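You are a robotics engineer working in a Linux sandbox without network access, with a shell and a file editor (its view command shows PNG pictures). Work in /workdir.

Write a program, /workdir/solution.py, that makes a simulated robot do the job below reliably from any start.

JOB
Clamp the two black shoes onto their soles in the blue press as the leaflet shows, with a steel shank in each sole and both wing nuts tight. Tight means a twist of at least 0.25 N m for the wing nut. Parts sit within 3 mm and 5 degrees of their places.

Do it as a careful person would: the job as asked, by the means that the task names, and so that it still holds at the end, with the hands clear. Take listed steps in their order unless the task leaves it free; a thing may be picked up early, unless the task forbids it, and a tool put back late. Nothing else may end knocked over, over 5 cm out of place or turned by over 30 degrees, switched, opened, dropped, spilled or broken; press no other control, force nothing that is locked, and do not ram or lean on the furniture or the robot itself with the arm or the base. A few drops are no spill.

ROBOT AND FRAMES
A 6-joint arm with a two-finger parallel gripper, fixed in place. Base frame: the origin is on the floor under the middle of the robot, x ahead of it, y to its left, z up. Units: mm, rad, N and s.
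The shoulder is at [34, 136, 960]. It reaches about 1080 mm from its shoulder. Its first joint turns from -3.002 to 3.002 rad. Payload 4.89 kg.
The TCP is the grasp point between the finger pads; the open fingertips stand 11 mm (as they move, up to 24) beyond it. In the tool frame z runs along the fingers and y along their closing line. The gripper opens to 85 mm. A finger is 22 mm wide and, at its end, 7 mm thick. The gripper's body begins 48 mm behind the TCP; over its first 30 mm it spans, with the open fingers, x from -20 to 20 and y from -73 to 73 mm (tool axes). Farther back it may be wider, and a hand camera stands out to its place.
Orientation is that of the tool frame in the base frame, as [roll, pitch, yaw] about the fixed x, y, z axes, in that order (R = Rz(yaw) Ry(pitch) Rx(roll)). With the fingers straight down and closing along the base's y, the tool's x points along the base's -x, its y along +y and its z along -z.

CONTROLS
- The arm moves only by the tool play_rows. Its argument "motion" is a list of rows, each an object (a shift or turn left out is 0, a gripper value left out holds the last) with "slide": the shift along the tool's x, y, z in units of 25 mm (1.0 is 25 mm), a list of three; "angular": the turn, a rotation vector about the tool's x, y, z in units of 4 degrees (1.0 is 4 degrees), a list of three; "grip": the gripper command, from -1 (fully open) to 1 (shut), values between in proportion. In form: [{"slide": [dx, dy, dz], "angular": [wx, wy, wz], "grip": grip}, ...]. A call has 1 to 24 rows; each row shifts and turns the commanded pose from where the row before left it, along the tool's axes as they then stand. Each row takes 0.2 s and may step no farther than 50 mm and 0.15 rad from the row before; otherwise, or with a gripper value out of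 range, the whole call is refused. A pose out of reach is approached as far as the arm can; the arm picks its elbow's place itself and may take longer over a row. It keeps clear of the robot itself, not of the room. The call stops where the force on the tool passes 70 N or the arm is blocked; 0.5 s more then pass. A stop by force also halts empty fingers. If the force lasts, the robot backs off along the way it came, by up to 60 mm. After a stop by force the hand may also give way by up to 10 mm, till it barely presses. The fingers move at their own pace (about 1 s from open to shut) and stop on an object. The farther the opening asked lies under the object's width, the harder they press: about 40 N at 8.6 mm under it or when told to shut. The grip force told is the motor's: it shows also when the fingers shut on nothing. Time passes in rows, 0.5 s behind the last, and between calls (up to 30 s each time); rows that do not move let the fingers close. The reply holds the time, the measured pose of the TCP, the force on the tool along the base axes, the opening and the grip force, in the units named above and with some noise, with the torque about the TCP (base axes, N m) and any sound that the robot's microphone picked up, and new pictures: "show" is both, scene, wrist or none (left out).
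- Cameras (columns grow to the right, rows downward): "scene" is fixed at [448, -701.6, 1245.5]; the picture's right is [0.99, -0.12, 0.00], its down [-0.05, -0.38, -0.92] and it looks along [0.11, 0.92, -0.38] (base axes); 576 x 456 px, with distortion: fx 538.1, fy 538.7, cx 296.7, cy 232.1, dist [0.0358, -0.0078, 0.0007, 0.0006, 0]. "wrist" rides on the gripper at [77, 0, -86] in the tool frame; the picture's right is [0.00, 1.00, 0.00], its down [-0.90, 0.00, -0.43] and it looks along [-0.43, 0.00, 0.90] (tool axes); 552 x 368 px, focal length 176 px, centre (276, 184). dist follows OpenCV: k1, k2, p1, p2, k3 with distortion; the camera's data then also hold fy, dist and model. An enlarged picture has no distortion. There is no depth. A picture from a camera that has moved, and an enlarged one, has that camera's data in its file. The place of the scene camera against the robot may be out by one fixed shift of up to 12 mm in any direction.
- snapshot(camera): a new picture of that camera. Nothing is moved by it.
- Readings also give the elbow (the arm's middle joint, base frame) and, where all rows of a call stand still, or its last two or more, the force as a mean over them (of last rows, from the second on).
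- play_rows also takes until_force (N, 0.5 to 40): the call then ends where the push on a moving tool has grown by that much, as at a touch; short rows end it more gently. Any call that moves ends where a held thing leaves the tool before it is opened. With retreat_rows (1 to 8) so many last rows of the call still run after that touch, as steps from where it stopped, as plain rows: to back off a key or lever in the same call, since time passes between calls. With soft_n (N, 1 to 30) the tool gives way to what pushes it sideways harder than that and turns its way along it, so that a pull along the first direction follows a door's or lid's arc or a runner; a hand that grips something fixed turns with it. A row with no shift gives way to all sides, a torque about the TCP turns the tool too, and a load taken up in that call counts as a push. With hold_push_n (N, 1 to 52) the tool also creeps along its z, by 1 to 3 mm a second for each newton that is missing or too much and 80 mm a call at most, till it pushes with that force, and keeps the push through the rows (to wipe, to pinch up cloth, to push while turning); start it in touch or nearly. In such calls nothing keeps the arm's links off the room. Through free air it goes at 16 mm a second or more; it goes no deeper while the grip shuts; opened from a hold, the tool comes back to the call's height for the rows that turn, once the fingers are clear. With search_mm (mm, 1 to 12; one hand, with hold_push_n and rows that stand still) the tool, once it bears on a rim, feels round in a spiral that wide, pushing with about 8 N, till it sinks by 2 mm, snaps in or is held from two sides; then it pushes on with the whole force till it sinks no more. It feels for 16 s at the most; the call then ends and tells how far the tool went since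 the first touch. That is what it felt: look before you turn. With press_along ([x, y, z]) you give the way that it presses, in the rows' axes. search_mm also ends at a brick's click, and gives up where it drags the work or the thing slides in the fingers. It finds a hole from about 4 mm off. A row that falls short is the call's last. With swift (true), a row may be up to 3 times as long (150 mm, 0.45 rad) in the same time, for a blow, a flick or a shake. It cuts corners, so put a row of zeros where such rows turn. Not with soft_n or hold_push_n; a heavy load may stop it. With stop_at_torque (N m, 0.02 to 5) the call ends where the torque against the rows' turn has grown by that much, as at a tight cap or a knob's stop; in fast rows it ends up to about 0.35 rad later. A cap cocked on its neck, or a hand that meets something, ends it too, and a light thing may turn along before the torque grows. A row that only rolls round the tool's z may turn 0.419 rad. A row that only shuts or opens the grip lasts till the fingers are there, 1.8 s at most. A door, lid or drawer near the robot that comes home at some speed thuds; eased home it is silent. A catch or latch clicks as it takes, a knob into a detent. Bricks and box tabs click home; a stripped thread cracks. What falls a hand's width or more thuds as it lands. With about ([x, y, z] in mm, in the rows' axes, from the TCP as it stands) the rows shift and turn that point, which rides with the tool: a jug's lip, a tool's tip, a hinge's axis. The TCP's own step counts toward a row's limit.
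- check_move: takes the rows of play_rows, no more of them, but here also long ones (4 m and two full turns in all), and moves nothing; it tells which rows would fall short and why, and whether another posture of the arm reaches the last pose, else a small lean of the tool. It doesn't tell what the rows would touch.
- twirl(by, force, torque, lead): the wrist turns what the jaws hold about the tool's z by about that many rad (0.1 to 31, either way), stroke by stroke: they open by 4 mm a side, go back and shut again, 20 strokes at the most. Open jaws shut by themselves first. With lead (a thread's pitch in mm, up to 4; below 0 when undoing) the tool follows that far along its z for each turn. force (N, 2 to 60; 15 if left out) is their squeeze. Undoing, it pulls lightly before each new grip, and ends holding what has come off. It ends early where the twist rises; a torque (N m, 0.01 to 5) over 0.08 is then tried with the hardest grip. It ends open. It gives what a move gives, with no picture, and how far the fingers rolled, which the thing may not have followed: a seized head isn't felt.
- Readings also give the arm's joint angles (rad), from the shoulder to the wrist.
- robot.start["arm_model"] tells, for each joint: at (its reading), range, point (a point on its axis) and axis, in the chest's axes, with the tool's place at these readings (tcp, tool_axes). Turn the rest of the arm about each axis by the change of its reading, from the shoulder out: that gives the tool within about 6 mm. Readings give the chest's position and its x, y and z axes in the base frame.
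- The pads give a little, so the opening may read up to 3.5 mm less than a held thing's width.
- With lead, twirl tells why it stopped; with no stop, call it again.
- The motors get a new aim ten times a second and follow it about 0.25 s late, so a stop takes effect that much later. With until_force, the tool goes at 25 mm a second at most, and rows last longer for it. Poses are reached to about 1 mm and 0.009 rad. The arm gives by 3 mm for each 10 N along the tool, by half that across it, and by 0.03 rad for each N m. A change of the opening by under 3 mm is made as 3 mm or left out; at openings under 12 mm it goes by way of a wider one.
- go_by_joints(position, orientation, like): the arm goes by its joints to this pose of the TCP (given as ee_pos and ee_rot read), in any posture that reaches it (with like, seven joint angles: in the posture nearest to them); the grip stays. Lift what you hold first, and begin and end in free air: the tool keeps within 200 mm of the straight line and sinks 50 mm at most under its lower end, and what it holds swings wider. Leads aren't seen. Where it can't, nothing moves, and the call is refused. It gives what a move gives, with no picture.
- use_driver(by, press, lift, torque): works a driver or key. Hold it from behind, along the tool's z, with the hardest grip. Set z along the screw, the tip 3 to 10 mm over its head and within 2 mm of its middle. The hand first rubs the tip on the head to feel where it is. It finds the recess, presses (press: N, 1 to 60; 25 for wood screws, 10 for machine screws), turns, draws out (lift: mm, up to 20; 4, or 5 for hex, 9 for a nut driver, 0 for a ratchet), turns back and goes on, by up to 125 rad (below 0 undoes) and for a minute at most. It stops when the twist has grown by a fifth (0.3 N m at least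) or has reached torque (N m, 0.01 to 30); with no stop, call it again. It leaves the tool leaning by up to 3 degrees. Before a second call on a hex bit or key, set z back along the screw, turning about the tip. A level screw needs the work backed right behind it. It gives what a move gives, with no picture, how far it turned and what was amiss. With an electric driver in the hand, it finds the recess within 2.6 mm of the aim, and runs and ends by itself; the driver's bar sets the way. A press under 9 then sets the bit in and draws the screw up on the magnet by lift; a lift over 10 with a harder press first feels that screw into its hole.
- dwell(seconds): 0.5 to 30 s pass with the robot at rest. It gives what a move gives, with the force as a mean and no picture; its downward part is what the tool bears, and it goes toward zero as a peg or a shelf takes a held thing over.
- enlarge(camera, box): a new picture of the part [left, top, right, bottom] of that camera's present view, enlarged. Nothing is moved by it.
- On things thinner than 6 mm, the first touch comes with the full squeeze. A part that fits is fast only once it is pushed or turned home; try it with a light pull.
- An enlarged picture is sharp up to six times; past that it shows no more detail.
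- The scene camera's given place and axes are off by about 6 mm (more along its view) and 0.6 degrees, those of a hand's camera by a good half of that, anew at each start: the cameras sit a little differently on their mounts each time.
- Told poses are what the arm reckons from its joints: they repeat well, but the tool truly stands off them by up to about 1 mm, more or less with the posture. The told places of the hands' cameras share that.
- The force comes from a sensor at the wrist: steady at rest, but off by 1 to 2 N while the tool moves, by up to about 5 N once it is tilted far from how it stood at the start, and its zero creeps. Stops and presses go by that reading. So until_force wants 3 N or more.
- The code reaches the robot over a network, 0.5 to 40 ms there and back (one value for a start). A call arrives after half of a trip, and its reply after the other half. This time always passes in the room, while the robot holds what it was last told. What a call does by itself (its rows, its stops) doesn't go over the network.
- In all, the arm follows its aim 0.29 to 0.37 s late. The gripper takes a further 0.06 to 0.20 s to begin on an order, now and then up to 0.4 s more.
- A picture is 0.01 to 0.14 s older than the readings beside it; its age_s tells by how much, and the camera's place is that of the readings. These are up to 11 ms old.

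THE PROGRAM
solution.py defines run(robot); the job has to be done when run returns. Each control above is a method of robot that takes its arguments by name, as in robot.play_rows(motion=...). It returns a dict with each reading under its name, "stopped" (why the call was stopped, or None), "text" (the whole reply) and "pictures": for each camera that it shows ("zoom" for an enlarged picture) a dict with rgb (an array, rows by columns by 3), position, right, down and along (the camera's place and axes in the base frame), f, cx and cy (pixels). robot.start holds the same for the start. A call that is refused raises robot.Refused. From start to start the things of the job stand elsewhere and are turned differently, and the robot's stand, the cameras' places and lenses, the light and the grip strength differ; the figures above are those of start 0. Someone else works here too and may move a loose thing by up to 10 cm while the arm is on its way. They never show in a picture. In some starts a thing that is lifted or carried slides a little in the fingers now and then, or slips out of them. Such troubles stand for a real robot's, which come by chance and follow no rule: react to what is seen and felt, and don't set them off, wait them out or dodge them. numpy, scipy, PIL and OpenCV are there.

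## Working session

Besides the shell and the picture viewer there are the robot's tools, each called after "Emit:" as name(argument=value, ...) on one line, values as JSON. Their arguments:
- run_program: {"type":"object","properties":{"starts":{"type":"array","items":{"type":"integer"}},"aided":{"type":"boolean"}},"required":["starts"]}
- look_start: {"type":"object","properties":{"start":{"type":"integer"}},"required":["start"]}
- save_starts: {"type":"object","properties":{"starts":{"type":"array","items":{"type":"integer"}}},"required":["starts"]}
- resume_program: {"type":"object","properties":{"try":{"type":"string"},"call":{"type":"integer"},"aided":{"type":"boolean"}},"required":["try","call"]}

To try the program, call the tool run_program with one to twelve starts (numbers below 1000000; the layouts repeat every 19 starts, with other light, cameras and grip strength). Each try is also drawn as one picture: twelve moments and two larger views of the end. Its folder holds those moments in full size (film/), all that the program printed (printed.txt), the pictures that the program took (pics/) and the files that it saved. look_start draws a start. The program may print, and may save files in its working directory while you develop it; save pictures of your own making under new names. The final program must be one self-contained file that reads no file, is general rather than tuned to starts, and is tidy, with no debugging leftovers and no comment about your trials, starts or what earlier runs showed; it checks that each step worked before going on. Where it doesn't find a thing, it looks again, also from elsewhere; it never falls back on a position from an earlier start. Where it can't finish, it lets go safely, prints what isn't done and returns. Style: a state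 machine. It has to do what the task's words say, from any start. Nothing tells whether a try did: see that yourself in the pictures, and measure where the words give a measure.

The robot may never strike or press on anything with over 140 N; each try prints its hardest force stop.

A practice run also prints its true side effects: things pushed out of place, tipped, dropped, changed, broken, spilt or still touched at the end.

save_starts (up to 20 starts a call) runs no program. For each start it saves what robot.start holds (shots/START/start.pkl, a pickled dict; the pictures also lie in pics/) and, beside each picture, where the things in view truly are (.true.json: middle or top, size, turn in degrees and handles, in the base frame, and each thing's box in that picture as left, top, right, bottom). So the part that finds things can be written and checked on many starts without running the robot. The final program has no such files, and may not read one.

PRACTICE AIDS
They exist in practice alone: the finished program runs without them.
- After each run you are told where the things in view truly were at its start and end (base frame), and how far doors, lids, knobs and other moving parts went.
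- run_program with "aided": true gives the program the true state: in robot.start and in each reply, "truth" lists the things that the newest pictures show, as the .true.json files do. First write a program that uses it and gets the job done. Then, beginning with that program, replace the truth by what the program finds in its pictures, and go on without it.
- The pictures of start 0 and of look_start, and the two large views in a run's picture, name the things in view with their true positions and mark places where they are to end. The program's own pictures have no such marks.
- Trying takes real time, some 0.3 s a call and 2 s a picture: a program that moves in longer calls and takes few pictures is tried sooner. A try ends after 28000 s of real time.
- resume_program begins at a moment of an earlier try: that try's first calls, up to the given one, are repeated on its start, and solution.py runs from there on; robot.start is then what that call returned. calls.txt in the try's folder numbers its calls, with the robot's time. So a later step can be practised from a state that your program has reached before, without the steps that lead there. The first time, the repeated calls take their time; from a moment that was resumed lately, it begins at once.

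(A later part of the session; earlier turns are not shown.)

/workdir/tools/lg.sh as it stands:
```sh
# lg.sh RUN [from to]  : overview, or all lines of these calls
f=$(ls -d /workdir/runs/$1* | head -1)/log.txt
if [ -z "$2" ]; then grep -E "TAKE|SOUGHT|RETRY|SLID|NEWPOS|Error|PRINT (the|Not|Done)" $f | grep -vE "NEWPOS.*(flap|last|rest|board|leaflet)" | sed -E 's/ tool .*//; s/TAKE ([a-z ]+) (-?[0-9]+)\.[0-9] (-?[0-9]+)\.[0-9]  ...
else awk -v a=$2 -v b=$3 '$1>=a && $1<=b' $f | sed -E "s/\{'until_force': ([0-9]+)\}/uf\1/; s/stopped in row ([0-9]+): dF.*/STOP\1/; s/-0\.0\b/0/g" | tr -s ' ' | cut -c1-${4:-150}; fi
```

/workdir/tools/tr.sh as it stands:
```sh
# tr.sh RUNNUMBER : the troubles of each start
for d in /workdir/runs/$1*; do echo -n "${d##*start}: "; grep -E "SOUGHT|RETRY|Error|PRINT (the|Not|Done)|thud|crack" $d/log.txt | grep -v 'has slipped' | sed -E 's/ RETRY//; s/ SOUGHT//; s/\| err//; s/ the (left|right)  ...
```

```bash
cd /workdir; bash tools/tr.sh 041; bash tools/lg.sh 041_start252
```

```text
252:  19 washer [-24 124 160] true ([11, 281, 1], 0) NOT FOUND; 35 washer [ 20 270 12] true ([11, 281, 1], 0) found 0 [0.1 0.4 1. ] 0.0 ; 47 fingers missed washer; 97 washer [-15 117 163] true ([32, 131, 17], 180) found 0 [0.3 0.1 0.6] 0.0 ;135 washer [ 32 131 31] true ([20, 133, 17], 180) found 0 [-0.1 0.2 0.4] 0.0 ;181 thud;200 washer [ 4 154 173] true ([4, 187, 1], 0) found 0 [-0.3 -0.5 1. ] 0.0 ;222 thud;241 washer [-20 116 185] true ([-158, 122, 1], 0) found 0 [-0.3 0.1 1.2] 0.0 ;278 washer [-159 122 29] true ([-165, 118, 1], 0) found 0 [-0.3 0.5 1. ] -0.0 ;299 thud;318 washer [-80 118 147] true ([-100, 118, 17], 0) found 0 [-0.3 -0.1 0.7] -0.0 ;336 fingers missed washer;378 washer [-93 119 30] true ([-88, 120, 17], 0) found 0 [-0.2 0.3 0.6] 0.0 ;449 washer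 [-20 117 163] true ([-18, 112, 151], 63) found 62 [-0.2 0. 0.5] -0.0 ;469 thud;489 washer [ 16 180 107] true ([12, 174, 1], 0) found 0 [-0.3 -0.4 1.6] 0.0 ;530 washer [ 10 169 130] true ([13, 170, 1], 0) found 1 [-0. 0.8 0.4] -0.0 ;634 wing nut [-14 96 182] true ([-7, 73, 148], 0) found 0 [-0.3 0.1 -0. ] 0.2 ;673 wing nut [-13 94 175] true ([-7, 73, 148], 0) found 0 [-0.4 -0.1 -0.3] 0.5 ;809 thud;828 wing nut [-21 184 170] true ([-20, 211, 11], 0) found 1 [ 0.4 0. -0.3] -0.4 ;855 thud;875 wing nut [ -27 -113 163] true ([-103, -98, 30], 127) found 126 [-0.2 -0. 0.3] 0.2 ;893 fingers missed wing nut;++944 wing nut is not where it should be;961 wing nut [-101 -99 32] true ([130, -92, 190], 90) NOT FOUND;1033 wing nut [108 -55 126] true ([140, -17, 250], 89) NOT FOUND;1036 Not done: right wing nut is not in place; left wing nut is not tight; right wing nut is not tig;
 19 SOUGHT washer [-24 124 160] true ([11, 281, 1], 0) NOT FOUND; 35 SOUGHT washer [ 20 270 12] true ([11, 281, 1], 0) found 0 | err [0.1 0.4 1. ] 0.0 ; 35 TAKE washer 11 280 1; 46 NEWPOS press washer [ 13.5 275.6 1.2] -12 0; 47 RETRY the fingers missed the washer; 57 TAKE washer 13 276 0; 78 RETRY the washer has slipped out of the fingers; 97 SOUGHT washer [-15 117 163] true ([32, 131, 17], 180) found 0 | err [0.3 0.1 0.6] 0.0 ;103 TAKE washer 32 131 16;116 RETRY the washer has slipped out of the fingers;135 SOUGHT washer [ 32 131 31] true ([20, 133, 17], 180) found 0 | err [-0.1 0.2 0.4] 0.0 ;141 TAKE washer 19 133 16;166 TAKE washer 20 181 0;182 RETRY the washer has slipped out of the fingers;200 SOUGHT washer [ 4 154 173] true ([4, 187, 1], 0) found 0 | err [-0.3 -0.5 1. ] 0.0 ;206 TAKE washer 3 186 -0;223 RETRY the washer has slipped out of the fingers;224 NEWPOS press washer [-158.2 122.1 1.2] -53 0;241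 SOUGHT washer [-20 116 185] true ([-158, 122, 1], 0) found 0 | err [-0.3 0.1 1.2] 0.0 ;247 TAKE washer -158 122 1;260 RETRY the washer has slipped out of the fingers;278 SOUGHT washer [-159 122 29] true ([-165, 118, 1], 0) found 0 | err [-0.3 0.5 1. ] -0.0 ;284 TAKE washer -165 118 1;298 #65 SLID 0.83 1.1 [1.0 -0.0 0.1 0.0 -1.0 -0.1] washer s=0.56 | err [-0.3 -0.5 0.3] -0.0 tilt 0;300 RETRY the washer has slipped out of the fingers;318 SOUGHT washer [-80 118 147] true ([-100, 118, 17], 0) found 0 | err [-0.3 -0.1 0.7] -0.0 ;324 TAKE washer -100 117 16;335 NEWPOS press washer [-93.2 117.9 17.2] -75 0;336 RETRY the fingers missed the washer;346 TAKE washer -92 118 17;359 RETRY the washer has slipped out of the fingers;378 SOUGHT washer [-93 119 30] true ([-88, 120, 17], 0) found 0 | err [-0.2 0.3 0.6] 0.0 ;384 TAKE washer -88 120 16;409 TAKE washer -20 221 1;430 RETRY the washer has slipped out of the fingers;449 SOUGHT washer [-20 117 163] true ([-18, 112, 151], 63) found 62 | err [-0.2 0. 0.5] -0.0 ;454 TAKE washer -18 113 151;468 #105 SLID 0.75 0.7 [4.0 -0.1 -4.9 0.2 2.8 0.2] washer s=0.59 | err [0.5 1.3 7.7] 0.0 tilt 65;470 RETRY the washer has slipped out of the fingers;489 SOUGHT washer [ 16 180 107] true ([12, 174, 1], 0) found 0 | err [-0.3 -0.4 1.6] 0.0 ;495 TAKE washer 11 173 1;509 #114 SLID 0.79 1.2 [-0.4 -0.2 -1.3 0.3 0.5 0.8] washer s=0.26 | err [-0.6 -0.8 1.2] 0.0 tilt 1;511 RETRY the washer has slipped out of the fingers;530 SOUGHT washer [ 10 169 130] true ([13, 170, 1], 0) found 1 | err [-0. 0.8 0.4] -0.0 ;536 TAKE washer 12 171 1;567 TAKE washer -119 -369 19;600 TAKE wing nut 68 -176 0;616 RETRY the wing nut has slipped out of the fingers;634 SOUGHT wing nut [-14 96 182] true ([-7, 73, 148], 0) found 0 | err [-0.3 0.1 -0. ] 0.2 ;639 TAKE wing nut -7 72 137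;655 RETRY the wing nut has slipped out of the fingers;673 SOUGHT wing nut [-13 94 175] true ([-7, 73, 148], 0) found 0 | err [-0.4 -0.1 -0.3] 0.5 ;678 TAKE wing nut -7 72 137;719 NEWPOS wing nut [-19.6 116.5 157.1] 113 0;739 NEWPOS wing nut [-19.6 116.5 154.1] 113 0;759 NEWPOS wing nut [-19.6 116.5 151.1] 113 0;768 TAKE wing nut -18 519 0;794 TAKE wing nut -20 360 0;810 RETRY the wing nut has slipped out of the fingers;828 SOUGHT wing nut [-21 184 170] true ([-20, 211, 11], 0) found 1 | err [ 0.4 0. -0.3] -0.4 ;834 TAKE wing nut -19 211 0;856 RETRY the wing nut has slipped out of the fingers;875 SOUGHT wing nut [ -27 -113 163] true ([-103, -98, 30], 127) found 126 | err [-0.2 -0. 0.3] 0.2 ;881 TAKE wing nut -94 -100 36;892 NEWPOS wing nut [-106.5 -95. 31.1] -120 96;893 RETRY the fingers missed the wing nut;902 TAKE wing nut -97 -101 32;913 NEWPOS wing nut [-109.4 -92.1 31.1] -126 92;914 RETRY the fingers missed the wing nut;923 TAKE wing nut -100 -99 31;935 NEWPOS wing nut [-116.4 -86.5 32.1] -129 92;935 RETRY the fingers missed the wing nut;937 NEWPOS wing nut [-124.2 -95.7 59.1] -129 92;938 NEWPOS wing nut [-123.5 -95. 179.1] -129 92;941 NEWPOS wing nut [-60.6 41.5 162.1] 179 91;942 NEWPOS wing nut [-60.6 69.8 174.1] 179 91;944 RETRY the wing nut is not where it should be;946 NEWPOS wing nut [-60.6 69.8 190.1] 179 91;947 NEWPOS wing nut [ -59.1 -131. 250.1] 179 90;950 NEWPOS wing nut [-59.9 9.7 250.1] 179 91;953 NEWPOS wing nut [ 29.9 -61.7 250.1] 179 90;956 NEWPOS wing nut [129.6 28.2 190.1] 179 90;959 NEWPOS wing nut [129.6 -92.1 190.1] 179 90;961 SOUGHT wing nut [-101 -99 32] true ([130, -92, 190], 90) NOT FOUND;962 NEWPOS wing nut [ 54.1 -412.4 264.1] 179 90;965 NEWPOS wing nut [ 54.8 -261.8 265.1] 179 90;968 NEWPOS wing nut [ 54.7 -111.9 265.1] 179 90;971 NEWPOS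 wing nut [ 54.7 38. 266.1] 179 90;974 NEWPOS wing nut [ 54.6 187.9 265.1] 179 90;977 NEWPOS wing nut [ 55.3 338.5 265.2] 179 90;980 NEWPOS wing nut [ 16.3 463.7 264.2] 179 90;983 NEWPOS wing nut [ 97.2 -397.5 265.1] 179 90;986 NEWPOS wing nut [ 124.1 -261.8 266.1] 179 90;989 NEWPOS wing nut [ 124.7 -111.1 265.1] 179 90;992 NEWPOS wing nut [124.7 38.8 265.1] 179 90;995 NEWPOS wing nut [124.6 188.7 266.1] 179 90;998 NEWPOS wing nut [ 97.7 327.3 265.1] 179 90;1001 NEWPOS wing nut [ 33.3 435.4 265.2] 179 90;1004 NEWPOS wing nut [ -22.3 -412.4 265.1] 179 89;1007 NEWPOS wing nut [ -20.2 -261.8 265.1] 179 89;1010 NEWPOS wing nut [ -21. -111.2 265.1] 178 89;1013 NEWPOS wing nut [-20.3 38. 265.1] 178 89;1016 NEWPOS wing nut [-20.4 187.9 265.1] 178 89;1019 NEWPOS wing nut [-19.7 338.5 265.2] 178 89;1022 NEWPOS wing nut [-20.5 487.7 265.2] 178 89;1025 NEWPOS wing nut [ 50.5 -86.4 250.1] 178 89;1028 NEWPOS wing nut [ 49.7 52.9 250.1] 178 89;1031 NEWPOS wing nut [139.5 -17.1 250.1] 178 89;1033 SOUGHT wing nut [108 -55 126] true ([140, -17, 250], 89) NOT FOUND;1036 NEWPOS wing nut [139.5 -17.1 290.1] 178 89;1036 PRINT Not done: the right wing nut is not in place; the left wing nut is not tight; the right wing nut is not tight;
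```

```bash
cd /workdir; cat src/g_plan.py
```

```text
# ---------------------------------------------------------------- planning

STAND_OFF = 70.0
# Grasps that cost this much serve only to bring a thing to where it can be taken better.
MAKESHIFT = 100.0
# Places along a left sole or shoe with nearly parallel sides: x, the middle's y, and the sides' yaw.
WAIST = ((-15, 3.7, 0.5), (-22, 3.4, 2.0), (-34, 2.8, 3.0), (-48, 1.4, 4.0), (-64, 0.1, 1.5), (-78, 0, 0))


class Grasp:
    """A tool pose in a thing's frame, at which the fingers end at the given tip.

    Beside a thin thing the fingers go deeper by dig, or until they touch what it lies on."""

    def __init__(self, cost, width, spare, tip, yaw=0.0, pitch=0.0, posture=np.eye(4), dig=0.0):
        self.cost, self.width, self.opening, self.dig = cost + abs(pitch) / 8, width, round(width + 2 * spare), dig
        corner = shift(z=11 * abs(np.sin(np.radians(pitch))))
        self.pose = inv(posture) @ corner @ hand(*tip, yaw, pitch) @ shift(z=-fingertip(width))


@functools.cache
def grasps_for(kind):
    """The ways to take a thing of that kind, the best first."""
    side, ends, on_side, grasps = kind.side, (0, 180), (turn(EX, 90), turn(EX, -90)), []
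    if kind.name == "sole":
        for (x, y, skew), yaw, pitch in itertools.product(WAIST[2:], ends, (0, 12, 24, -18)):
            grasps.append(Grasp(MAKESHIFT * (yaw > 0) - x / 4, SOLE_WAIST, 5.5, (x, side * y, 2.0), yaw + side * skew, pitch))
    elif kind.name == "shoe":
        for (x, y, skew), yaw, pitch in itertools.product(WAIST[:2], ends, (0, 14, 28, -14, -28)):
            cost = MAKESHIFT * (yaw > 0) + abs(x + 15) + max(pitch, 0)
            grasps.append(Grasp(cost, 53, 7, (x, side * min(y, 2.6), 13), yaw + side * skew, pitch))
        for posture, yaw, pitch in itertools.product(on_side, ends, (0, 14, -14)):
            tip = apply(posture, [-21, side * 2.6, LAST_HOLE[2] / 2]) - 14 * EZ
            grasps.append(Grasp(MAKESHIFT + 20, LAST_HOLE[2], 5, tip, yaw, pitch, posture))
    elif kind is SHANK:
        for x, yaw, spare in itertools.product((-25, -29, -19, -14, -10), ends, (6, 3, 1)):
            grasps.append(Grasp(abs(x + 25) / 10 + 10 * (6 - spare), 12.6, spare, (x, 0, 1), posture=turn(EZ, yaw), dig=2.7))
    elif kind is BEAM:
        for x, yaw, pitch in itertools.product((-5, -18, -30), ends, (0, 15)):
            grasps.append(Grasp(-x / 5, 28, 6, (x, 0, -6), 0, pitch, turn(EZ, yaw)))
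            grasps.append(Grasp(-x / 5, 18, 6, (x, 0, -6), 0, pitch, turn(EZ, yaw) @ turn(EX, 90)))
    elif kind is WASHER:
        for posture in (turn(EZ, yaw) for yaw in range(0, 360, 15)):
            grasps.append(Grasp(0, 27, 6, (0, 0, -5), posture=posture, dig=1))
            # Off a flat ground, only the fingers' low corners get hold of it.
            for pitch in (8, -8, 18, -18, 30, 40, -40, -50):
                x, steep = np.sign(pitch) * (11 * np.cos(np.radians(pitch)) - 1.6), abs(pitch) > 8
                grasps.append(Grasp(7 + steep * (MAKESHIFT + 8), 27, 6 - 2 * steep, (x, 0, 1), 0, pitch, posture, dig=3.5))
            grasps += [Grasp(MAKESHIFT, 27, 4, (0, 0, -4), posture=turn(EY, lean) @ posture) for lean in (-70, -35, 35, 70)]
    elif kind is NUT:
        for yaw, pitch, side in itertools.product(ends, (0, 14, -14, 26, -26), (1, -1)):
            grasps += [Grasp(MAKESHIFT * (pitch != 0) + 6 - spare, HUB_WIDTH, spare, (0, 0, 1), yaw + side * HUB_FLAT, pitch)
                       for spare in (6, 3)]
            grasps.append(Grasp(MAKESHIFT + 10, 4.2, 6, (12 * side, 0, 12), yaw, pitch))
            grasps.append(Grasp(MAKESHIFT + 15, WING_SPAN, 4, (0, 0, 7), yaw + 90, pitch))
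        for landing, yaw, pitch in itertools.product(kind.landings[1:], (90, -90), (0, 20, -20, 42, -42, -52)):
            low_corner = np.sign(yaw * pitch) * min(abs(pitch) / 5, 11 * np.cos(np.radians(pitch)))
            tip = apply(landing, WING_TIP_Z * EZ) * EY + [0, low_corner, 1.5]
            grasps.append(Grasp(MAKESHIFT + 20, WING_SPAN, 4, tip, yaw, pitch, landing, dig=1))
    elif kind is SADDLE:
        for x, yaw, pitch in itertools.product((14, 26, 2, 40, -15, 55, -45), ends, (0, 15, -15, 30, -30, 40, -40)):
            cost = ((x - 14) / 6) ** 2 + MAKESHIFT * (abs(x - 14) > 30)
            grasps.append(Grasp(cost, 23.8, 6, (x, 0, SADDLE_BAR_Z + 1), yaw, pitch))
            for posture in on_side:
                grasps.append(Grasp(cost, 15.8, 6, apply(posture, SADDLE_BAR + x * EX) - 7 * EZ, yaw, pitch, posture))
        for posture, yaw, pitch, down, deep in itertools.product(on_side, (90, -90), range(-28, 29, 7), (0, 6, 12), (7, 3)):
            tip = apply(posture, SADDLE_LEG - down * EZ) - deep * EZ
            grasps.append(Grasp(MAKESHIFT + 10 + down / 2 - deep, 16.1, 4.5, tip, yaw, pitch, posture))
    return sorted(grasps, key=lambda grasp: grasp.cost)


def grasps_across(shape, pose):
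    """Last-resort grasps from above, for a thing that has fallen into any odd posture."""
    long = shape.ball[1] > 30
    for x, yaw in itertools.product((0, 14, -14, 28, -28, 50, -50) if long else (0,), range(0, 360, 180 if long else 30)):
        posture = inv(flat(*apply(pose, shape.ball[0])[:2], 0, yaw_of(pose) + yaw)) @ pose
        points = apply(posture, shape.points)
        section = points[np.abs(points[:, 0] - x) < 11]
        if abs(x) < points[:, 0].max() - 5 and len(section) and np.ptp(section[:, 1]) < 77:
            low, high = section.min(axis=0), section.max(axis=0)
            for share, pitch in itertools.product((0.95, 0.7), (0, 22, -22)):
                tip = x, (low[1] + high[1]) / 2, high[2] - share * min(high[2] - low[2], 50)
                yield Grasp(2 * MAKESHIFT + abs(x) / 4 - 9 * share, high[1] - low[1], 4, tip, 0, pitch, posture)


class Thing:
    """A loose thing, with its pose or, while it is lost, the pose near which to look for it."""

    def __init__(self, kind):
        self.kind, self.shape, self.name = kind, kind.shape, kind.name
        self.pose = self.hint = None

    def lose(self, hint):
        self.pose, self.hint = None, hint


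class Target:
    """Poses that are equally good to put a thing in, and those that it then comes to rest in.

    From the height entry on, the thing has to go straight down, and at the height drop it is let go.
    The marks are its points that have to be right; a tight fit may have to be felt for. The hand
    may have to come with its heading in a range, or to open wider than the grasp needs. For a
    makeshift target, any grasp will do, and a rough fit."""

    def __init__(self, poses, entry=3.0, drop=0.0, marks=None, tight=False, headings=(-180, 180),
                 opening=0, outcomes=None, makeshift=False):
        self.poses, self.outcomes, self.entry, self.drop = poses, outcomes or poses, entry, drop
        self.marks, self.tight, self.headings, self.opening = marks, tight, headings, opening
        self.makeshift = makeshift

    def admits(self, tool):
        return tilt_of(tool) > 126 and self.headings[0] <= heading_of(tool) <= self.headings[1]

    def miss(self, thing):
        """The thing's pose as seen from the nearest of the target's poses."""
        return min((inv(pose) @ thing.pose for pose in self.poses), key=lambda miss: abs(yaw_of(miss)))


Errand = collections.namedtuple("Errand", "thing grasp target goal outcome cost")


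class Planner:
    """Knows where things are, and finds grasps and ways that keep clear of them."""

    def __init__(self, arm):
        self.arm = arm
        self.things = [Thing(kind) for kind in ON_BENCH]
        self.failures = collections.Counter()

    def obstacles(self, *but):
        return [(PRESS, np.eye(4)), (ROOM, np.eye(4)),
                *((thing.shape, thing.pose) for thing in self.things if thing.pose is not None and thing not in but)]

    def hand_cost(self, tool, grasp, obstacles, opening=0):
        """How awkward it is to bring the hand to this pose and work the fingers there."""
        lean = 180 - tilt_of(tool)
        shut, opened = fingers_shape(round(grasp.width)), fingers_shape(opening or grasp.opening)
        lowest = apply(tool, shut.points)[:, 2].min()
        if lean > 54 or lowest < -2 or apply(tool, PALM.points)[:, 2].min() < 8:
            return np.inf
        dug = tool @ shift(z=grasp.dig)
        if grasp.dig and clearance([(shut, dug)], obstacles, 1) < 0.5 < clearance([(opened, dug)], obstacles, 4) - 2.5:
            return np.inf
        reach, backed = self.arm.reach(tool), self.arm.reach(tool @ shift(z=-STAND_OFF))
        if reach is None or backed is None:
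            return np.inf
        pinch = 3 - min(lowest + 2, clearance([(shut, tool), (opened, tool)], obstacles, 3))
        room = min(6 - pinch, clearance(reach[1] + backed[1], obstacles, 18) / 3)
        for back in (4, 25, 50):
            if room > 1:
                room = clearance([(opened, tool @ shift(z=-back))], obstacles, room)
        if room <= 1:
            return np.inf
        grazing = 1 - clearance([(shut, shift(z=z) @ tool) for z in (14, 27, 40)], obstacles, 1)
        if grazing >= 3:
            return np.inf
        return (6 - room) ** 2 + grasp.dig * pinch ** 2 + 6 * grazing ** 2 + lean / 15 + abs(reach[0]) / 2

    def crowds_arm(self, tool):
        """Whether the hand's body or the wrist would touch something at this pose."""
        reach = self.arm.reach(tool)
        return reach is not None and clearance(reach[1], self.obstacles(), 2) < 2

    def errand(self, thing, target, without=None, start=None):
        """The least awkward errand that brings the thing to the target, or None."""
        obstacles, least, best = self.obstacles(thing, without), np.inf, None
        start = thing.pose if start is None else start
        for grasp in itertools.chain(grasps_for(thing.kind), () if thing.kind is WASHER else grasps_across(thing.shape, start)):
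            if grasp.cost >= least or grasp.cost >= MAKESHIFT and not target.makeshift:
                break
            goals = [pair for pair in zip(target.poses, target.outcomes) if target.admits(pair[0] @ grasp.pose)]
            if not goals:
                continue
            taking = grasp.cost + 8 * self.failures[grasp] + self.hand_cost(start @ grasp.pose, grasp, obstacles)
            for goal, outcome in goals:
                carrying = taking + apart(start, goal)[0] / 150
                if carrying < least:
                    tool = shift(z=target.drop) @ goal @ grasp.pose
                    cost = carrying + self.hand_cost(tool, grasp, obstacles, target.opening)
                    if cost < least:
                        least, best = cost, Errand(thing, grasp, target, goal, outcome, cost)
        return best

    def free_spots(self, thing, posture, obstacles):
        """Places on the bench top, near the thing and with room all round for it in that posture."""
        spots, distinct = [], []
        for x, y, yaw in itertools.product(range(-100, 121, 20), range(-500, 501, 20), range(0, 360, 90)):
            spot = flat(x, y, 0, yaw)
            if apply(spot @ posture, thing.shape.points)[:, 0].min() > BENCH_FRONT + 30:
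                room = clearance([(thing.shape, spot @ posture)], obstacles, 30)
                if room > 6:
                    room = clearance([(thing.shape, shift(z=40) @ spot @ posture)], obstacles, room)
                beyond_press = y * thing.pose[1, 3] < 0
                spots.append((room - apart(spot, thing.pose)[0] / 25 - 12 * beyond_press, room, spot))
        for _, room, spot in sorted(spots, key=lambda spot: -spot[0]):
            if room > 6 and len(distinct) < 40 and all(sum(apart(spot, other)) > 35 for other in distinct):
                distinct.append(spot)
        return distinct

    def parking(self, thing):
        """A target that takes the thing out of the way."""
        posture = thing.kind.resting(thing.pose)
        return Target([spot @ posture for spot in self.free_spots(thing, posture, self.obstacles())[:12]], makeshift=True)

    def stopover(self, thing, onward, aslant, posture):
        """An errand to a place on the bench top from which the thing can well be brought to the onward
        target, or None. The thing is let go aslant and comes to rest in the posture."""
        trips = []
        for spot in self.free_spots(thing, posture, self.obstacles(thing)):
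            second = self.errand(thing, onward, start=spot @ posture)
            first = second and self.errand(thing, Target([spot @ aslant], outcomes=[spot @ posture], makeshift=True))
            if first:
                trips.append((first.cost + 2 * second.cost + len(trips), first))
            if len(trips) == 5:
                break
        return min(trips, key=lambda trip: trip[0], default=(0, None))[1]

    def neighbours(self, thing, gap):
        """The loose things within the gap of this one, the nearest first."""
        gaps = [(clearance([(thing.shape, thing.pose)], [(other.shape, other.pose)], gap), other)
                for other in self.things if other is not thing and other.pose is not None and grasps_for(other.kind)]
        return [other for distance, other in sorted(gaps, key=lambda pair: pair[0]) if distance < gap]

    def loads_on(self, thing, pose):
        """The loose things that lifting this one from the pose would take along."""
        return [other for other in self.neighbours(thing, np.inf)
                if any(clearance([(thing.shape, shift(z=z) @ pose)], [(other.shape, other.pose)], 1) < -1.5
                       for z in range(6, 40, 4))]

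    def way(self, goal, cargo, obstacles):
        """Poses that lead low and clear to the goal with the cargo, as shapes in the tool frame."""
        def room(pose, enough):
            return clearance([(PALM, pose), *((shape, pose @ at) for shape, at in cargo)], obstacles, enough)

        start = self.arm.aim
        tall_things_about = any(thing.pose is None or thing.name == "shoe" and thing.pose[2, 3] < PLATE_TOP
                                for thing in self.things if thing.name in ("shoe", "saddle", "rest"))
        floor = 80 if tall_things_about or len(cargo) == 1 else 35
        reach, gaps = self.arm.reach(goal), [(end, room(end, 19)) for end in (start, goal)]
        if reach is None or gaps[1][1] < -3:
            raise Retry("the hand cannot stand where it should")
        winding = np.degrees(reach[0] - self.arm.angles[-1])
        inward = [shift(*np.clip(end[:2, 3], [-60, -400], [20, 400]) - end[:2, 3]) @ end for end in (start, goal)]
        middle = hand(*np.maximum((inward[0] + inward[1])[:3, 3] / 2, [-60, -400, 120]), heading_of(start) - winding / 2)
        routes = [[goal], [*inward, goal]] if abs(winding) < 150 else [[middle, goal]]
        routes.append([inward[0], middle, inward[1], goal])
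        for margin, route in itertools.product((18, 8, 3), routes):
            poses, lifts = [start, *subdivide(start, route, 12, 0.1)], []
            for pose in poses:
                needed = min(margin, *(gap - 1 + sum(apart(pose, end)) / 6 for end, gap in gaps))
                lowest = min(apply(pose @ at, shape.points)[:, 2].min() for shape, at in cargo)
                heights = np.arange(max(0, floor - lowest), 300, 8)
                lifts.append(next((z for z in heights if room(shift(z=z) @ pose, needed) >= needed), np.inf))
            if max(lifts) < np.inf:
                stations = arched(poses, lifts)
                if self.followable(stations, obstacles):
                    return corners_of(stations)
        raise Retry("no clear way")

    def followable(self, stations, obstacles):
        """Whether the arm can follow the stations, once it is away from where it stands."""
        last, away = self.arm.angles[-1], False
        for pose in stations[::-2][::-1]:
            reach = self.arm.reach(pose)
            if reach and abs(reach[0] - last) < 1.5 and clearance(reach[1][1:], obstacles, 1) >= 1:
                last, away = reach[0], True
            elif away or np.linalg.norm((pose - stations[0])[:2, 3]) > 50:
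                return False
        return away

    def within_reach(self, pose):
        """The pose, drawn toward the robot as far as is needed to reach it."""
        inward = 15 * unit(inv(self.arm.frame)[:2, 3] - pose[:2, 3])
        poses = (shift(*steps * inward) @ pose for steps in range(20))
        return next((nearer for nearer in poses if self.arm.reach(shift(z=15) @ nearer)), pose)


def arched(poses, lifts):
    """A way from the first pose to the last that rises and sinks once, and lifts each pose enough."""
    heights = np.array([pose[2, 3] for pose in poses])
    needed = heights + np.max([lifts, lifts[1:] + [0], [0] + lifts[:-1]], axis=0)
    index = np.arange(len(poses))
    ramps = np.max(needed - 14 * np.abs(index[:, None] - index), axis=1)
    arch = np.minimum(np.maximum.accumulate(ramps), np.maximum.accumulate(ramps[::-1])[::-1])
    return poses[:1] + [shift(z=z) @ pose for z, pose in zip(arch - heights, poses)] + poses[-1:]


def corners_of(poses):
    steps = np.array([difference(a, b) for a, b in zip(poses, poses[1:])])
    bends = np.abs(np.diff(steps, axis=0)).max(axis=1) > 0.005
    return [*itertools.compress(poses[1:], bends), poses[-1]]
```

```bash
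cd /workdir; grep -c CHAOS runs/041_start252/log.txt; grep "CHAOS" runs/041_start252/log.txt | cut -c1-40 | tr '\n' ';'; bash tools/lg.sh 041_start252 923 937 170; cat src/d_parts.py
```

```text
8
 75 CHAOS hover [5.1 0.8]; 77    play  -20.4 115.3 188.1 -0.0 7.9 ;614 CHAOS late;615    play  -14.2 96.5 206.4 0.3 0.4 86;653 CHAOS late;654    play  -13.2 94.4 199.5 0.1 -0.0 8;853 CHAOS hover [-7.2  3.5];855    play  -27.2 -112.8 188.4 -0.1 -0.;923 #365 polish wing nut v [225] -100.8 -99.1 31.3 -88.5 -23.0 53.2 s=0.59 | err [-0. -0.7 0.4] 0.2 tilt 90
923 #366 settle wing nut v [225] -100.8 -99.2 31.2 -87.7 -23.2 52.7 s=0.60 | err [-0. -0.7 0.4] -0.3 tilt 90
923 == CHOOSE cpu 899 
923 == FETCH cpu 913 
923 TAKE wing nut -100.8 -99.2 31.2 -87.7 -23.2 52.7 tool -114.5 -100.4 53.8 0 -22.0 52.7 w 21.073067546660297 cpu 913
926 #368 settle wing nut v [226] -100.3 -98.9 30.9 -89.4 -22.9 53.2 s=0.75 | err [ 0.6 -0.4 -0.1] 0.2 tilt 90
927 play -130.3 -121.1 118.8 -0.2 -21.8 52.7 w 29.2 ff 0.1 F [-1.3 2.4 0. ] M [-0.28, -0.18, -0.14] 
928 play uf10 -119.7 -106.4 76.0 -1.3 -21.5 53.3 w 29.2 ff 0.0 F [-1.6 1.7 -0.3] M [-0.19, -0.25, -0.13] 
930 #369 settle wing nut v [227] -100.4 -99.2 31.2 -89.6 -22.3 53.1 s=0.74 | err [ 0.4 -0.7 0.1] 0.1 tilt 90
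931 play uf6 -113.5 -98.7 53.0 -2.0 -21.2 52.9 w 29.2 ff 0.1 F [-1.9 2.8 -0.3] M [-0.33, -0.3, -0.17] 
933 #370 settle wing nut v [228] -100.6 -99.5 31.6 -89.9 -22.1 53.0 s=0.72 | err [ 0.3 -1. 0.5] -0.1 tilt 90
934 play -113.6 -98.8 53.1 -2.0 -21.2 52.9 w 14.8 ff 29.1 F [-1.8 2.5 0.1] M [-0.35, -0.32, -0.18] 
935 NEWPOS wing nut [-116.4 -86.5 32.1] -129 92
935 play -113.5 -98.7 53.0 -2.0 -21.2 52.9 w 28.4 ff 0.1 F [-1.9 2.7 -0.4] M [-0.3, -0.31, -0.16] 
935 RETRY the fingers missed the wing nut
935 PRINT FETCH: the fingers missed the wing nut
935 == RECOVER cpu 914 
937 NEWPOS wing nut [-124.2 -95.7 59.1] -129 92


# ---------------------------------------------------------------- the things

BENCH_HEIGHT = 740.0
BENCH_FRONT, BENCH_BACK, BENCH_SIDE = -165.0, 335.0, 562.0
PLATE_TOP, PAD_TOP, COLLAR_TOP, BEAM_TOP, STUD_TOP = 16.0, 22.1, 119.4, 137.9, 154.0
STUD_X, STUD_Y, SOLE_Y = -19.8, 116.15, 50.0
SOLE_FLOOR, SOLE_RIM, SOLE_WAIST, GUIDE_HEIGHT = 6.0, 11.7, 59.6, 11.0
RECESS = np.array([-30.4, 3.4, 3.0])
LAST_HOLE = np.array([-72.0, 0.0, 75.0])
SADDLE_PIN_X, SADDLE_BAR_Z = -70.0, 15.2
SADDLE_BAR, SADDLE_LEG = np.array([0, 0, 23.1]), np.array([75.75, 0, -2])
REST_TOP = 51.5
# A wing nut's hub is held best at this angle to its wings, and is this wide there.
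HUB_FLAT, HUB_WIDTH, THREAD_PITCH = 22.5, 18.7, 1.5
WING_SPAN, WING_TIP_Z = 45.0, 18.2
UPRIGHT = turn(EX, 90)
# About the heights at which a fallen thing may come to lie.
LEVELS = (0, PAD_TOP - 2, 45, 70, 97, COLLAR_TOP, BEAM_TOP)

# Colours as log(red / green) and log(green / blue), against the footprints on the press.
GUM, BRASS, RED = (0.33, 0.55), (0.22, 0.8), (0.81, 0.01)
DARK_WOOD, PALE_WOOD, GREY, SLATE = (0.25, 0.34), (0.1, 0.23), (-0.012, -0.042), (-0.035, -0.09)

# The left sole and shoe; the right ones are their mirror images.
SOLE_OUTLINE = np.array([
    [113.2, 16.5], [108.0, 24.2], [92.0, 30.8], [75.9, 35.8], [56.0, 39.8], [39.0, 41.8],
    [25.1, 40.5], [9.0, 37.8], [-10.0, 33.2], [-30.0, 31.7], [-61.8, 29.1], [-81.1, 29.9],
    [-93.8, 27.7], [-102.1, 24.8], [-109.4, 18.7], [-112.7, 11.1], [-112.7, -11.2],
    [-109.4, -18.7], [-102.0, -24.8], [-93.9, -27.6], [-82.1, -29.8], [-66.0, -29.4],
    [-30.0, -25.6], [-17.0, -25.1], [-8.0, -26.7], [10.2, -33.6], [26.1, -39.3], [39.1, -42.7],
    [56.0, -42.9], [74.0, -41.5], [92.9, -37.7], [102.1, -35.0], [111.2, -29.2], [113.2, -24.7]])
GUIDE_PINS = np.array([[-110.0, 22.5], [-110.0, -22.5], [102.5, 30.5], [105.5, -36.5]])
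# The x and height of each cross-section, and how far its profile is the toe's rather than the heel's.
SHOE_SECTIONS = np.array([
    [-109.6, 27.4, 0], [-104, 51.1, 0], [-96, 72.4, -0.1], [-82, 75, 0], [-58, 75, -0.05], [-28, 75, 0],
    [-10, 69.9, 0.1], [10, 56.9, 0.35], [25, 47.9, 0.55], [39, 39.2, 1.1], [70, 30.5, 1.05],
    [92, 29.2, 1.1], [103, 24.7, 1.2], [109.7, 20.6, 1.05]])
# A share of the height, and the shares of the width there at the heel and at the toe.
SHOE_PROFILE = np.array([[0, 0.98, 0.99], [0.1, 1, 1], [0.35, 0.92, 0.97], [0.55, 0.8, 0.93], [0.75, 0.62, 0.77],
                         [0.9, 0.4, 0.6], [0.975, 0.255, 0.28], [1, 0, 0]])
SHOE_TOPLINE = np.array([
    [-105.6, -4.0, 37.6], [-101.5, -10.7, 47.9], [-94.4, -15.0, 53.2], [-80.4, -18.3, 51.9],
    [-56.1, -19.2, 44.2], [-22.0, -16.4, 41.0], [-11.4, -16.6, 42.5], [9.4, -22.0, 38.9],
    [23.4, -21.0, 41.6], [30.2, -15.1, 41.8], [32.1, -0.4, 41.6], [30.3, 15.2, 41.9],
    [23.2, 22.8, 41.3], [7.9, 26.6, 39.0], [-10.6, 23.9, 42.1], [-29.3, 23.5, 41.1],
    [-55.7, 19.9, 44.6], [-83.4, 17.7, 52.1], [-94.4, 15.0, 53.2], [-101.5, 10.7, 47.9],
    [-105.6, 4.0, 37.6]])


def sided(outline, side):
    """The outline of a left thing for side 1, its mirror image for side -1."""
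    mirrored = np.array(outline, float)[::side]
    mirrored[:, 1] *= side
    return mirrored


def press_shape():
    shape = Shape(4).box(-123.6, 123.6, -135.9, 135.9, 0, PLATE_TOP - 0.8)
    shape.box(-122, 122, -101.9, 101.9, PLATE_TOP, PAD_TOP - 0.4)
    for side in (1, -1):
        shape.ring(sided(SOLE_OUTLINE + [0, SOLE_Y], side), PAD_TOP, wall=0)
        for x, y in sided(GUIDE_PINS + [0, SOLE_Y], side):
            shape.fill(circle(4.3, x, y, 6), PAD_TOP - 2, PAD_TOP + GUIDE_HEIGHT)
        for x in (-108.4, 108.4):
            shape.ring(circle(5.2, x, side * 121, 12), PLATE_TOP + 1.5, wall=0)
        for radius, z0, z1 in ((8.7, PLATE_TOP, 26.2), (4.9, 26.2, STUD_TOP - 1), (10.5, 109.4, COLLAR_TOP)):
            shape.prism(circle(radius, STUD_X, side * STUD_Y, 16), z0, z1)
    return shape


def sole_shape(side):
    outline = inset(sided(SOLE_OUTLINE, side), -0.6) - [0.25, 0]
    shape = Shape(3, hiding=False).ring(outline, SOLE_RIM).ring(outline, 0, -EZ)
    shape.ring(inset(outline, 1.3), SOLE_RIM, wall=0)
    shape.spacing = 1.5
    shape.ring(sided(rectangle(-38.9, 38.9, -7.2, 7.2) + RECESS[:2], side), SOLE_FLOOR + 0.5, wall=0)
    for half in (outline[outline[:, 0] < 0], outline[outline[:, 0] > -12]):
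        shape.fill(half[ConvexHull(half).vertices], 0, SOLE_FLOOR)
    return shape.painted(np.c_[0.85 * outline, np.full(len(outline), SOLE_FLOOR)], GUM)


def shoe_shape(side):
    outline = inset(SOLE_OUTLINE, 3.3) - [0.25, 0]
    up, heel, toe = np.r_[SHOE_PROFILE, SHOE_PROFILE[-2::-1] * [1, -1, -1]].T
    arches = []
    for x, height, blend in SHOE_SECTIONS:
        left = np.interp(x, *outline[outline[:, 1] > 0][::-1].T)
        right = np.interp(x, *outline[outline[:, 1] < 0].T)
        across = (left + right + (left - right) * (heel + blend * (toe - heel))) / 2
        arches.append(sided(np.c_[x * np.where(up > 0, 1, 0.993), across, height * up], side))
    shape = Shape(4).loft(np.array(arches))
    shape.spacing = 2
    topline = sided(SHOE_TOPLINE, side)
    for a, b in zip(topline, np.roll(topline, -1, axis=0)):
        face = unit(np.cross(b - a, EZ)) + 2 * EZ
        shape.edge(a, b, face, face)
    for radius in (4, 5.2):
        shape.ring(circle(radius, *LAST_HOLE[:2]), LAST_HOLE[2], wall=0)
    return shape.painted(np.linspace([-90, 0, 50], [100, 0, 15], 20), GREY, PALE_WOOD)


def shank_shape():
    corner = np.array([[38.3, 2.3], [37.1, 5.2], [34.2, 6.38]])
    half = np.r_[corner, (corner * [-1, 1])[::-1]]
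    outline = np.r_[half, -half]
    shape = Shape(2).ring(outline, 2.2).ring(outline, 0, -EZ, wall=0).fill(outline, 0, 2.2)
    return shape.painted(np.linspace([-34, -3, 2], [34, 3, 2], 20), GREY)


def saddle_shape():
    shape = Shape(3).box(-83.8, 83.8, -11.9, 11.9, SADDLE_BAR_Z, 31)
    shape.prism(np.array([[67.7, -28], [83.8, -30.8], [83.8, SADDLE_BAR_Z], [67.7, SADDLE_BAR_Z]]),
                -11.9, 11.9, UPRIGHT)
    shape.prism(circle(3.5, SADDLE_PIN_X, 0, 8), -1, SADDLE_BAR_Z)
    skin = np.r_[np.linspace([-78, 0, 23], [76, 0, 23], 16), np.linspace([76, 0, 10], [76, 0, -22], 8)]
    return shape.painted(skin, DARK_WOOD)


def beam_shape():
    shape = Shape(3).box(-131.1, 131.1, -14, 14, -9, 9)
    for x, z in itertools.product((-STUD_Y, STUD_Y), (-9, 9)):
        shape.ring(circle(5.8, x), z, np.sign(z) * EZ, wall=0)
    return shape.painted(np.linspace([-105, -8, 0], [105, 8, 0], 20), RED)


def washer_shape():
    shape = Shape(1.5).prism(circle(14, corners=32), 0, 2).ring(circle(5.4), 2, wall=0)
    return shape.painted(np.c_[circle(10), np.full(24, 2)], GREY)


def nut_shape():
    shape = Shape(1.5).prism(circle(10.47), 0, 11.2).ring(circle(5.25), 11.2, wall=0)
    shape.ring(circle(5.25), 0, -EZ, wall=0)
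    wing = np.array([[9.8, 2.6], [18.8, 5.5], [22.6, 18.2], [21.7, 21.3], [12.8, 21.3], [9.7, 11.4]])
    for yaw in (0, 180):
        shape.prism(wing, -2.05, 2.05, turn(EZ, yaw) @ UPRIGHT)
    return shape.painted(np.c_[circle(7.8), np.full(24, 10)], BRASS)


def board_shape():
    shape = Shape(4).box(-110, 110, -28, 28, 0, 6)
    shape.prism(circle(3.9, 83.2, 0, 8), 6, 15).prism(circle(3.9, 18, 0, 8), 6, 24)
    return shape.painted(np.c_[circle(1) * [100, 24], np.full(24, 6)], SLATE)


def rest_shape():
    shape = Shape(4).box(-80, 92, -20, 20, 0, 5)
    shape.box(-52, -40, -16.3, 16.3, 5, REST_TOP).box(40, 52, -16.3, 16.3, 5, REST_TOP)
    return shape.painted(np.c_[circle(1) * [80, 16] + [6, 0], np.full(24, 5)], PALE_WOOD)


def room_shape():
    """The walls, the leaflet on its stand, and the fixture on the right of the work place."""
    shape = Shape(500).box(BENCH_BACK, 900, -2000, 900, -700, 1500).box(-2000, 900, BENCH_SIDE, 900, -700, 1500)
    shape.spacing = 15
    shape.prism(np.array([[131, 0], [325, 0], [262, 270], [250, 270]]), -213, 213, UPRIGHT)
    return shape.box(-125, 110, -900, -563, 0, 10).box(-95, 110, -900, -580, 10, 105)


@functools.cache
def fingers_shape(opening):
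    tip, inner = fingertip(opening), opening / 2
    knuckle = 62 + 12 * opening / FULL_OPENING
    shape = Shape(5)
    across = turn(EZ, 90) @ UPRIGHT
    for pose in (across, turn(EZ, 180) @ across):
        shape.prism(np.array([[0, 0], [0, -38], [14, -38], [13, -24], [7.3, 0]]) + [inner, tip], -11, 11, pose)
        shape.prism(np.array([[2, -38], [2, -52], [32, -58], [32, -47], [14, -35]]) + [inner, tip], -14, 14, pose)
        shape.prism(np.array([[inner + 2, tip - 39], [min(inner, 7), -85], [knuckle, -92], [knuckle, -58],
                              [inner + 31, tip - 47]]), -19.5, 19.5, pose)
    return shape.box(-20, 20, -14, 14, -75, -53).prism(circle(37.5, corners=12), -100, -70)


def palm_shape():
    shape = Shape(12).prism(circle(42, corners=12), -140, -70).prism(circle(45, corners=12), -320, -140)
    return shape.box(-64, -40, -25, 25, -140, -80).box(40, 102, -22, 22, -128, -88)


def finger_edges():
    """The outlines of the open finger pads as the hand's camera sees them, in the tool frame."""
    shape = Shape(1)
    for side in (1, -1):
        for a, b in (([-10.4, 42.6, -12], [-10.4, 42.6, 8]), ([-8, 42.6, 10.65], [7, 42.6, 10.65]),
                     ([9, 44, 10.65], [9, 48.5, 10.65])):
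            shape.edge(*sided([a, b], side), EZ, EZ)
    return shape.edges


PRESS, ROOM, PALM = press_shape(), room_shape(), palm_shape()
LINK = Shape(20).prism(circle(46, corners=12), -62, 110)
```

```bash
cd /workdir; cat src/f_bench.py
```

```text
# ---------------------------------------------------------------- what lies on the bench

# The scores from which a thing counts as found: in a survey, where it is expected, and by a glint alone.
SEEN, SEEN_AGAIN, SEEN_BY_GLINT = 0.5, 0.38, 0.62


def best_fit(fits):
    return max(fits, key=lambda fit: fit[1], default=(None, 0.0))


def tumbled(core, step):
    """Ways to turn a bar end for end, and to roll it in such steps about the x axis through the core."""
    return [shift(*core) @ turn(EZ, yaw) @ turn(EX, roll) @ shift(*-core)
            for yaw in (0, 180) for roll in range(0, 360, step)][1:]


def grounded(shape, pose):
    """The pose raised or lowered until the shape touches the bench top."""
    return shift(z=-apply(pose, shape.points)[:, 2].min()) @ pose


class Kind:
    """A kind of loose thing, the postures in which it lies ready, the rolls and leans with which it may land,
    and the perches on which it may get caught. Upright on the bench top, it stands at the slope.

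    It looks the same after a turn by period about its z, and much the same after the flips or, if it has fallen,
    the tumbles; cell is the size of its details, and wobble how many degrees it may lean out of a posture.
    In a close search, other things' edges score less than sure for it."""

    def __init__(self, name, shape, postures=(np.eye(4),), period=360, cell=4.0, wobble=1.0, side=0,
                 flips=(), tumbles=(), rolls=(0,), slope=0.0, leans=(), perches=(), sure=0.44):
        self.name, self.shape, self.side, self.sure = name, shape, side, sure
        self.flips, self.tumbles = flips, tumbles or flips
        self.postures, self.perches, self.period, self.cell, self.wobble = postures, perches, period, cell, wobble
        self.landings = [grounded(shape, turn(EX, roll) if roll else turn(EY, slope)) for roll in rolls]
        self.leanings = [grounded(shape, turn(EY, lean)) for lean in leans]

    def mirrors(self, pose):
        """Whether the thing is a slanting washer, which shows the colours around it instead of its own."""
        return self is WASHER and abs(pose[2, 2]) < 0.95

    def fit(self, pose, views, others, reach, wobble=0.3):
        """The pose refined in the nearest views, and a score for its edges and colours."""
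        shape, trust = self.shape, 1.0
        views = [view for view in views if view.shows(apply(pose, shape.skin)).mean() > 0.3]
        if self.mirrors(pose):
            views = [view for view in views if abs(unit(view.eye - pose[:3, 3]) @ pose[:3, 2]) > 0.35
                     and view.shows(apply(pose, shape.skin), others).mean() > 0.7]
            shape, trust = shape.colourless, 0.75 if len(views) > 1 else 0.62
        views = sorted(views, key=lambda view: np.linalg.norm(view.eye - pose[:3, 3]))[:3]
        yaw = np.degrees(reach / shape.ball[1]) if self.period or tilt_of(pose) > 20 else 0
        pose, score = align(shape, pose, views, spread_of(reach, reach, wobble, yaw), reach, others)
        sunk = -apply(pose, shape.points)[:, 2].min()
        if sunk > 1.5:
            pose, raised = align(shape, shift(z=sunk) @ pose, views, spread_of(reach, 0, 0, yaw), reach, others)
            score = max(raised, score - 0.01 * sunk)
        matches = [view.colour_match(shape, pose, others) for view in views]
        in_sight = max(map(len, matches), default=0) / len(shape.skin)
        if in_sight == 0:
            return pose, 0.0
        trust *= min(1.0, 0.4 + 1.2 * in_sight) * min(1.0, 0.55 + 0.5 * np.concatenate(matches).mean())
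        return pose, score * trust

    def settle(self, pose, views, others):
        """Refines a pose that is nearly right; it stays level unless it is seen to lean."""
        leaning, leaning_score = self.fit(pose, views, others, 2, max(1.5, self.wobble / 2))
        up = leaning[:3, :3] @ self.resting(leaning, self.postures)[2, :3]
        if up[2] > np.cos(np.radians(1 + self.wobble)):
            level, score = self.fit(nudged(leaning, np.r_[0, 0, 0, np.cross(up, EZ)]), views, others, 1.5, 0)
            if score > leaning_score - 0.03:
                return level, score
        return leaning, leaning_score

    def polish(self, pose, views, others, flips=(), wobble=0.0):
        """The best fit from several places and leans around a pose."""
        wobble, length = max(wobble, self.wobble), self.shape.ball[1]
        starts = [shift(z=z) @ pose for z in (0, -5, 5)] + [pose @ shift(x) for x in (-10, 10) if length > 30]
        pose, score = best_fit(self.fit(start, views, others, 4) for start in starts)
        pose, score = best_fit([(pose, score), *(self.fit(pose @ flip, views, others, 4) for flip in flips)])
        leans = [0 * EX, *(sign * pose[:3, axis] for sign in (1, -1) for axis in range(3) if abs(pose[2, axis]) < 0.7)]
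        leaning, leaning_score = best_fit(
            self.fit(nudged(pose, np.r_[0, 0, 0, np.radians(1.3 * wobble) * lean]), views, others, 3, wobble)
            for lean in (leans if wobble > 3 else leans[:1]))
        return (leaning, leaning_score) if leaning_score > score + 0.012 else (pose, score)

    def search(self, views, others, fallen=False, guesses=()):
        """The likeliest pose anywhere in the views, and its score."""
        def promise(hit):
            matches = np.concatenate([view.colour_match(self.shape, hit[1]) for view in views])
            return hit[0] * (0.8 if self.mirrors(hit[1]) else 0.4 + 0.6 * matches.sum() / max(len(matches), 1))

        def taken(pose):
            skin = apply(pose, self.shape.skin)
            depths = {ROOM: 1, **{kind.shape: 5 for kind in ON_BENCH if kind.name == self.name}}
            return any(np.mean(shape.distance(apply(inv(at), skin)) < depths.get(shape, -4)) > 0.25
                       for shape, at in others)

        def possible(pose):
            bearers = [other for other in others if other[0] is not ROOM]
            borne = apply(pose, self.shape.points)[:, 2].min() < 25 or clearance([(self.shape, pose)], bearers, 9) < 9
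            return borne and not taken(pose) and (self is not SHANK or abs(pose[2, 2]) > 0.6)

        tried, most = [], (100 if self is WASHER else 30) if fallen else 10
        for _, pose in sorted((hit for view in views for hit in view.hits(self, fallen)), key=promise, reverse=True):
            if len(tried) < most and not any(self.offset(pose, other) < 4 for other in tried) and possible(pose):
                tried.append(pose)
        fits = [self.fit(pose, views, others, 6) for pose in [*tried, *guesses, *self.perches * fallen]]
        fits = sorted((fit for fit in fits if possible(fit[0])), key=lambda fit: -fit[1])
        fits = [self.polish(pose, views, others, self.tumbles if fallen else self.flips, 10 * fallen)
                for pose, score in fits[:4 if fallen else 2] if score > 0.25]
        return best_fit(fit for fit in fits if possible(fit[0]))

    def resting(self, pose, postures=()):
        """Of these postures and those in which the thing lies on the bench top, the nearest to the pose."""
        return max([*postures, *self.landings], key=lambda posture: pose[2, :3] @ posture[2, :3])

    def twins(self, pose):
        """The poses in which the thing looks the same as in this one."""
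        return [pose @ turn(EZ, yaw) for yaw in range(0, 360, self.period or 30)]

    def offset(self, a, b):
        return np.linalg.norm(apply(a, self.shape.skin) - apply(b, self.shape.skin), axis=1).mean()


BEAM = Kind("beam", beam_shape(), [shift(z=9)], 180, rolls=(0, 90), tumbles=[turn(EX, roll) for roll in range(30, 180, 30)])
SHOES = {side: Kind("shoe", shoe_shape(side), side=side, rolls=(0, 118, -110)) for side in (1, -1)}
SOLES = {side: Kind("sole", sole_shape(side), side=side) for side in (1, -1)}
BOARD = Kind("board", board_shape(), flips=[turn(EZ, 180)])
REST = Kind("rest", rest_shape(), cell=2.5, flips=[turn(EZ, 180), flat(12, 0, 0, 180)])
SHANK = Kind("shank", shank_shape(), [shift(z=2), shift(z=18)], 180, 2.5, leans=(-18, 18), sure=0.78)
WASHER = Kind("washer", washer_shape(), [shift(z=2), shift(z=18)], 0, 2.0, 3.0, leans=(-30, 30, -55, 55), sure=0.5,
              perches=[flat(STUD_X, side * STUD_Y, STUD_TOP - 3, yaw) @ shift(3) @ turn(EY, lean)
                       for side, yaw, lean in itertools.product((1, -1), range(0, 360, 30), (40, 70))])
NUT = Kind("wing nut", nut_shape(), [shift(z=2)], 180, 1.5, 6.0, rolls=(0, 90, -90, 127, -127))
SADDLE = Kind("saddle", saddle_shape(),
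              [shift(z=13) @ turn(EX, 90), shift(z=13) @ turn(EX, -90), shift(z=37),
               shift(z=18) @ turn(EY, -10.7), shift(z=31) @ turn(EX, 180)],
              360, 2.5, 6.0, rolls=(0, 90, -90, 180), slope=-10.7, sure=0.58,
              flips=tumbled(SADDLE_BAR, 180), tumbles=tumbled(SADDLE_BAR, 30))
STEEL = (SHANK, WASHER)
ON_BENCH = [BEAM, *SHOES.values(), *SOLES.values(), BOARD, BOARD, SHANK, SHANK, WASHER, WASHER,
            NUT, NUT, SADDLE, SADDLE, REST, REST]


def find_standing_washer(views, others):
    """A level pose whose x and z span a washer that stands on its edge, and a score.

    The faces of such a washer mirror the ground, so it shows only by its bright rim."""
    rim = apply(UPRIGHT, np.c_[circle(14)[2:10], np.zeros(8)])

    def shine(pose, hiders=()):
        points, contrasts = apply(pose, rim), []
        for view in views:
            on, *beside = (sample(view.levels, view.project(points + y * pose[:3, 1])) for y in (0, -4.5, 4.5))
            contrasts.extend((on - np.maximum(*beside)).min(axis=1)[view.shows(points, hiders)])
        return np.clip(np.divide(contrasts, 0.4), 0, 1).sum() / max(len(contrasts), 2.5 * len(rim))

    spots = [spot - 12 * EZ for view in views for z in (24, 32, 41) for spot in view.on_level(view.glints(), z)]
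    poses = [max((flat(*spot, yaw) for yaw in range(0, 180, 10)), key=shine) for spot in spots
             if spot[0] > BENCH_FRONT + 12 and all(shape.distance(apply(inv(at), [spot]))[0] > 7 for shape, at in others)]
    return best_fit((pose, shine(pose, others)) for pose in poses)
```

```bash
cd /workdir; ls runs | tail -3; cat tools/ed.py; grep -n 'print("press"\|self.debug' src/*.py; grep -n "grasps_across" src/*.py; awk 'length>125{print FILENAME": "FNR": "length}' src/*.py
```

```text
040_start268
040_start269
041_start252
import glob
def sub(f,a,b,n=1):
    f=glob.glob(f'/workdir/src/{f}_*.py')[0] if len(f)==1 else f
    s=open(f).read();assert a in s,(f,a);open(f,'w').write(s.replace(a,b,n))
def between(f,a,b,new):
    f=glob.glob(f'/workdir/src/{f}_*.py')[0] if len(f)==1 else f
    s=open(f).read();i=s.index(a);j=s.index(b,i+1) if b else len(s);open(f,'w').write(s[:i]+new+s[j:])
src/h_worker.py:52:        print("press", score)
src/h_worker.py:63:        print("press", score)
src/h_worker.py:67:        print("press", score)
src/h_worker.py:169:        self.debug = (same_score, slid_score, seen_shift, inv(pads) @ slid @ inv(same) @ pads)
src/g_plan.py:74:def grasps_across(shape, pose):
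src/g_plan.py:170:        for grasp in itertools.chain(grasps_for(thing.kind), () if thing.kind is WASHER else grasps_across(thing.shape, start)):
src/e_vision.py: 73: 128
src/e_vision.py: 74: 129
src/g_plan.py: 29: 126
src/g_plan.py: 170: 128
src/h_worker.py: 72: 131
src/h_worker.py: 216: 129
src/i_job.py: 52: 129
```

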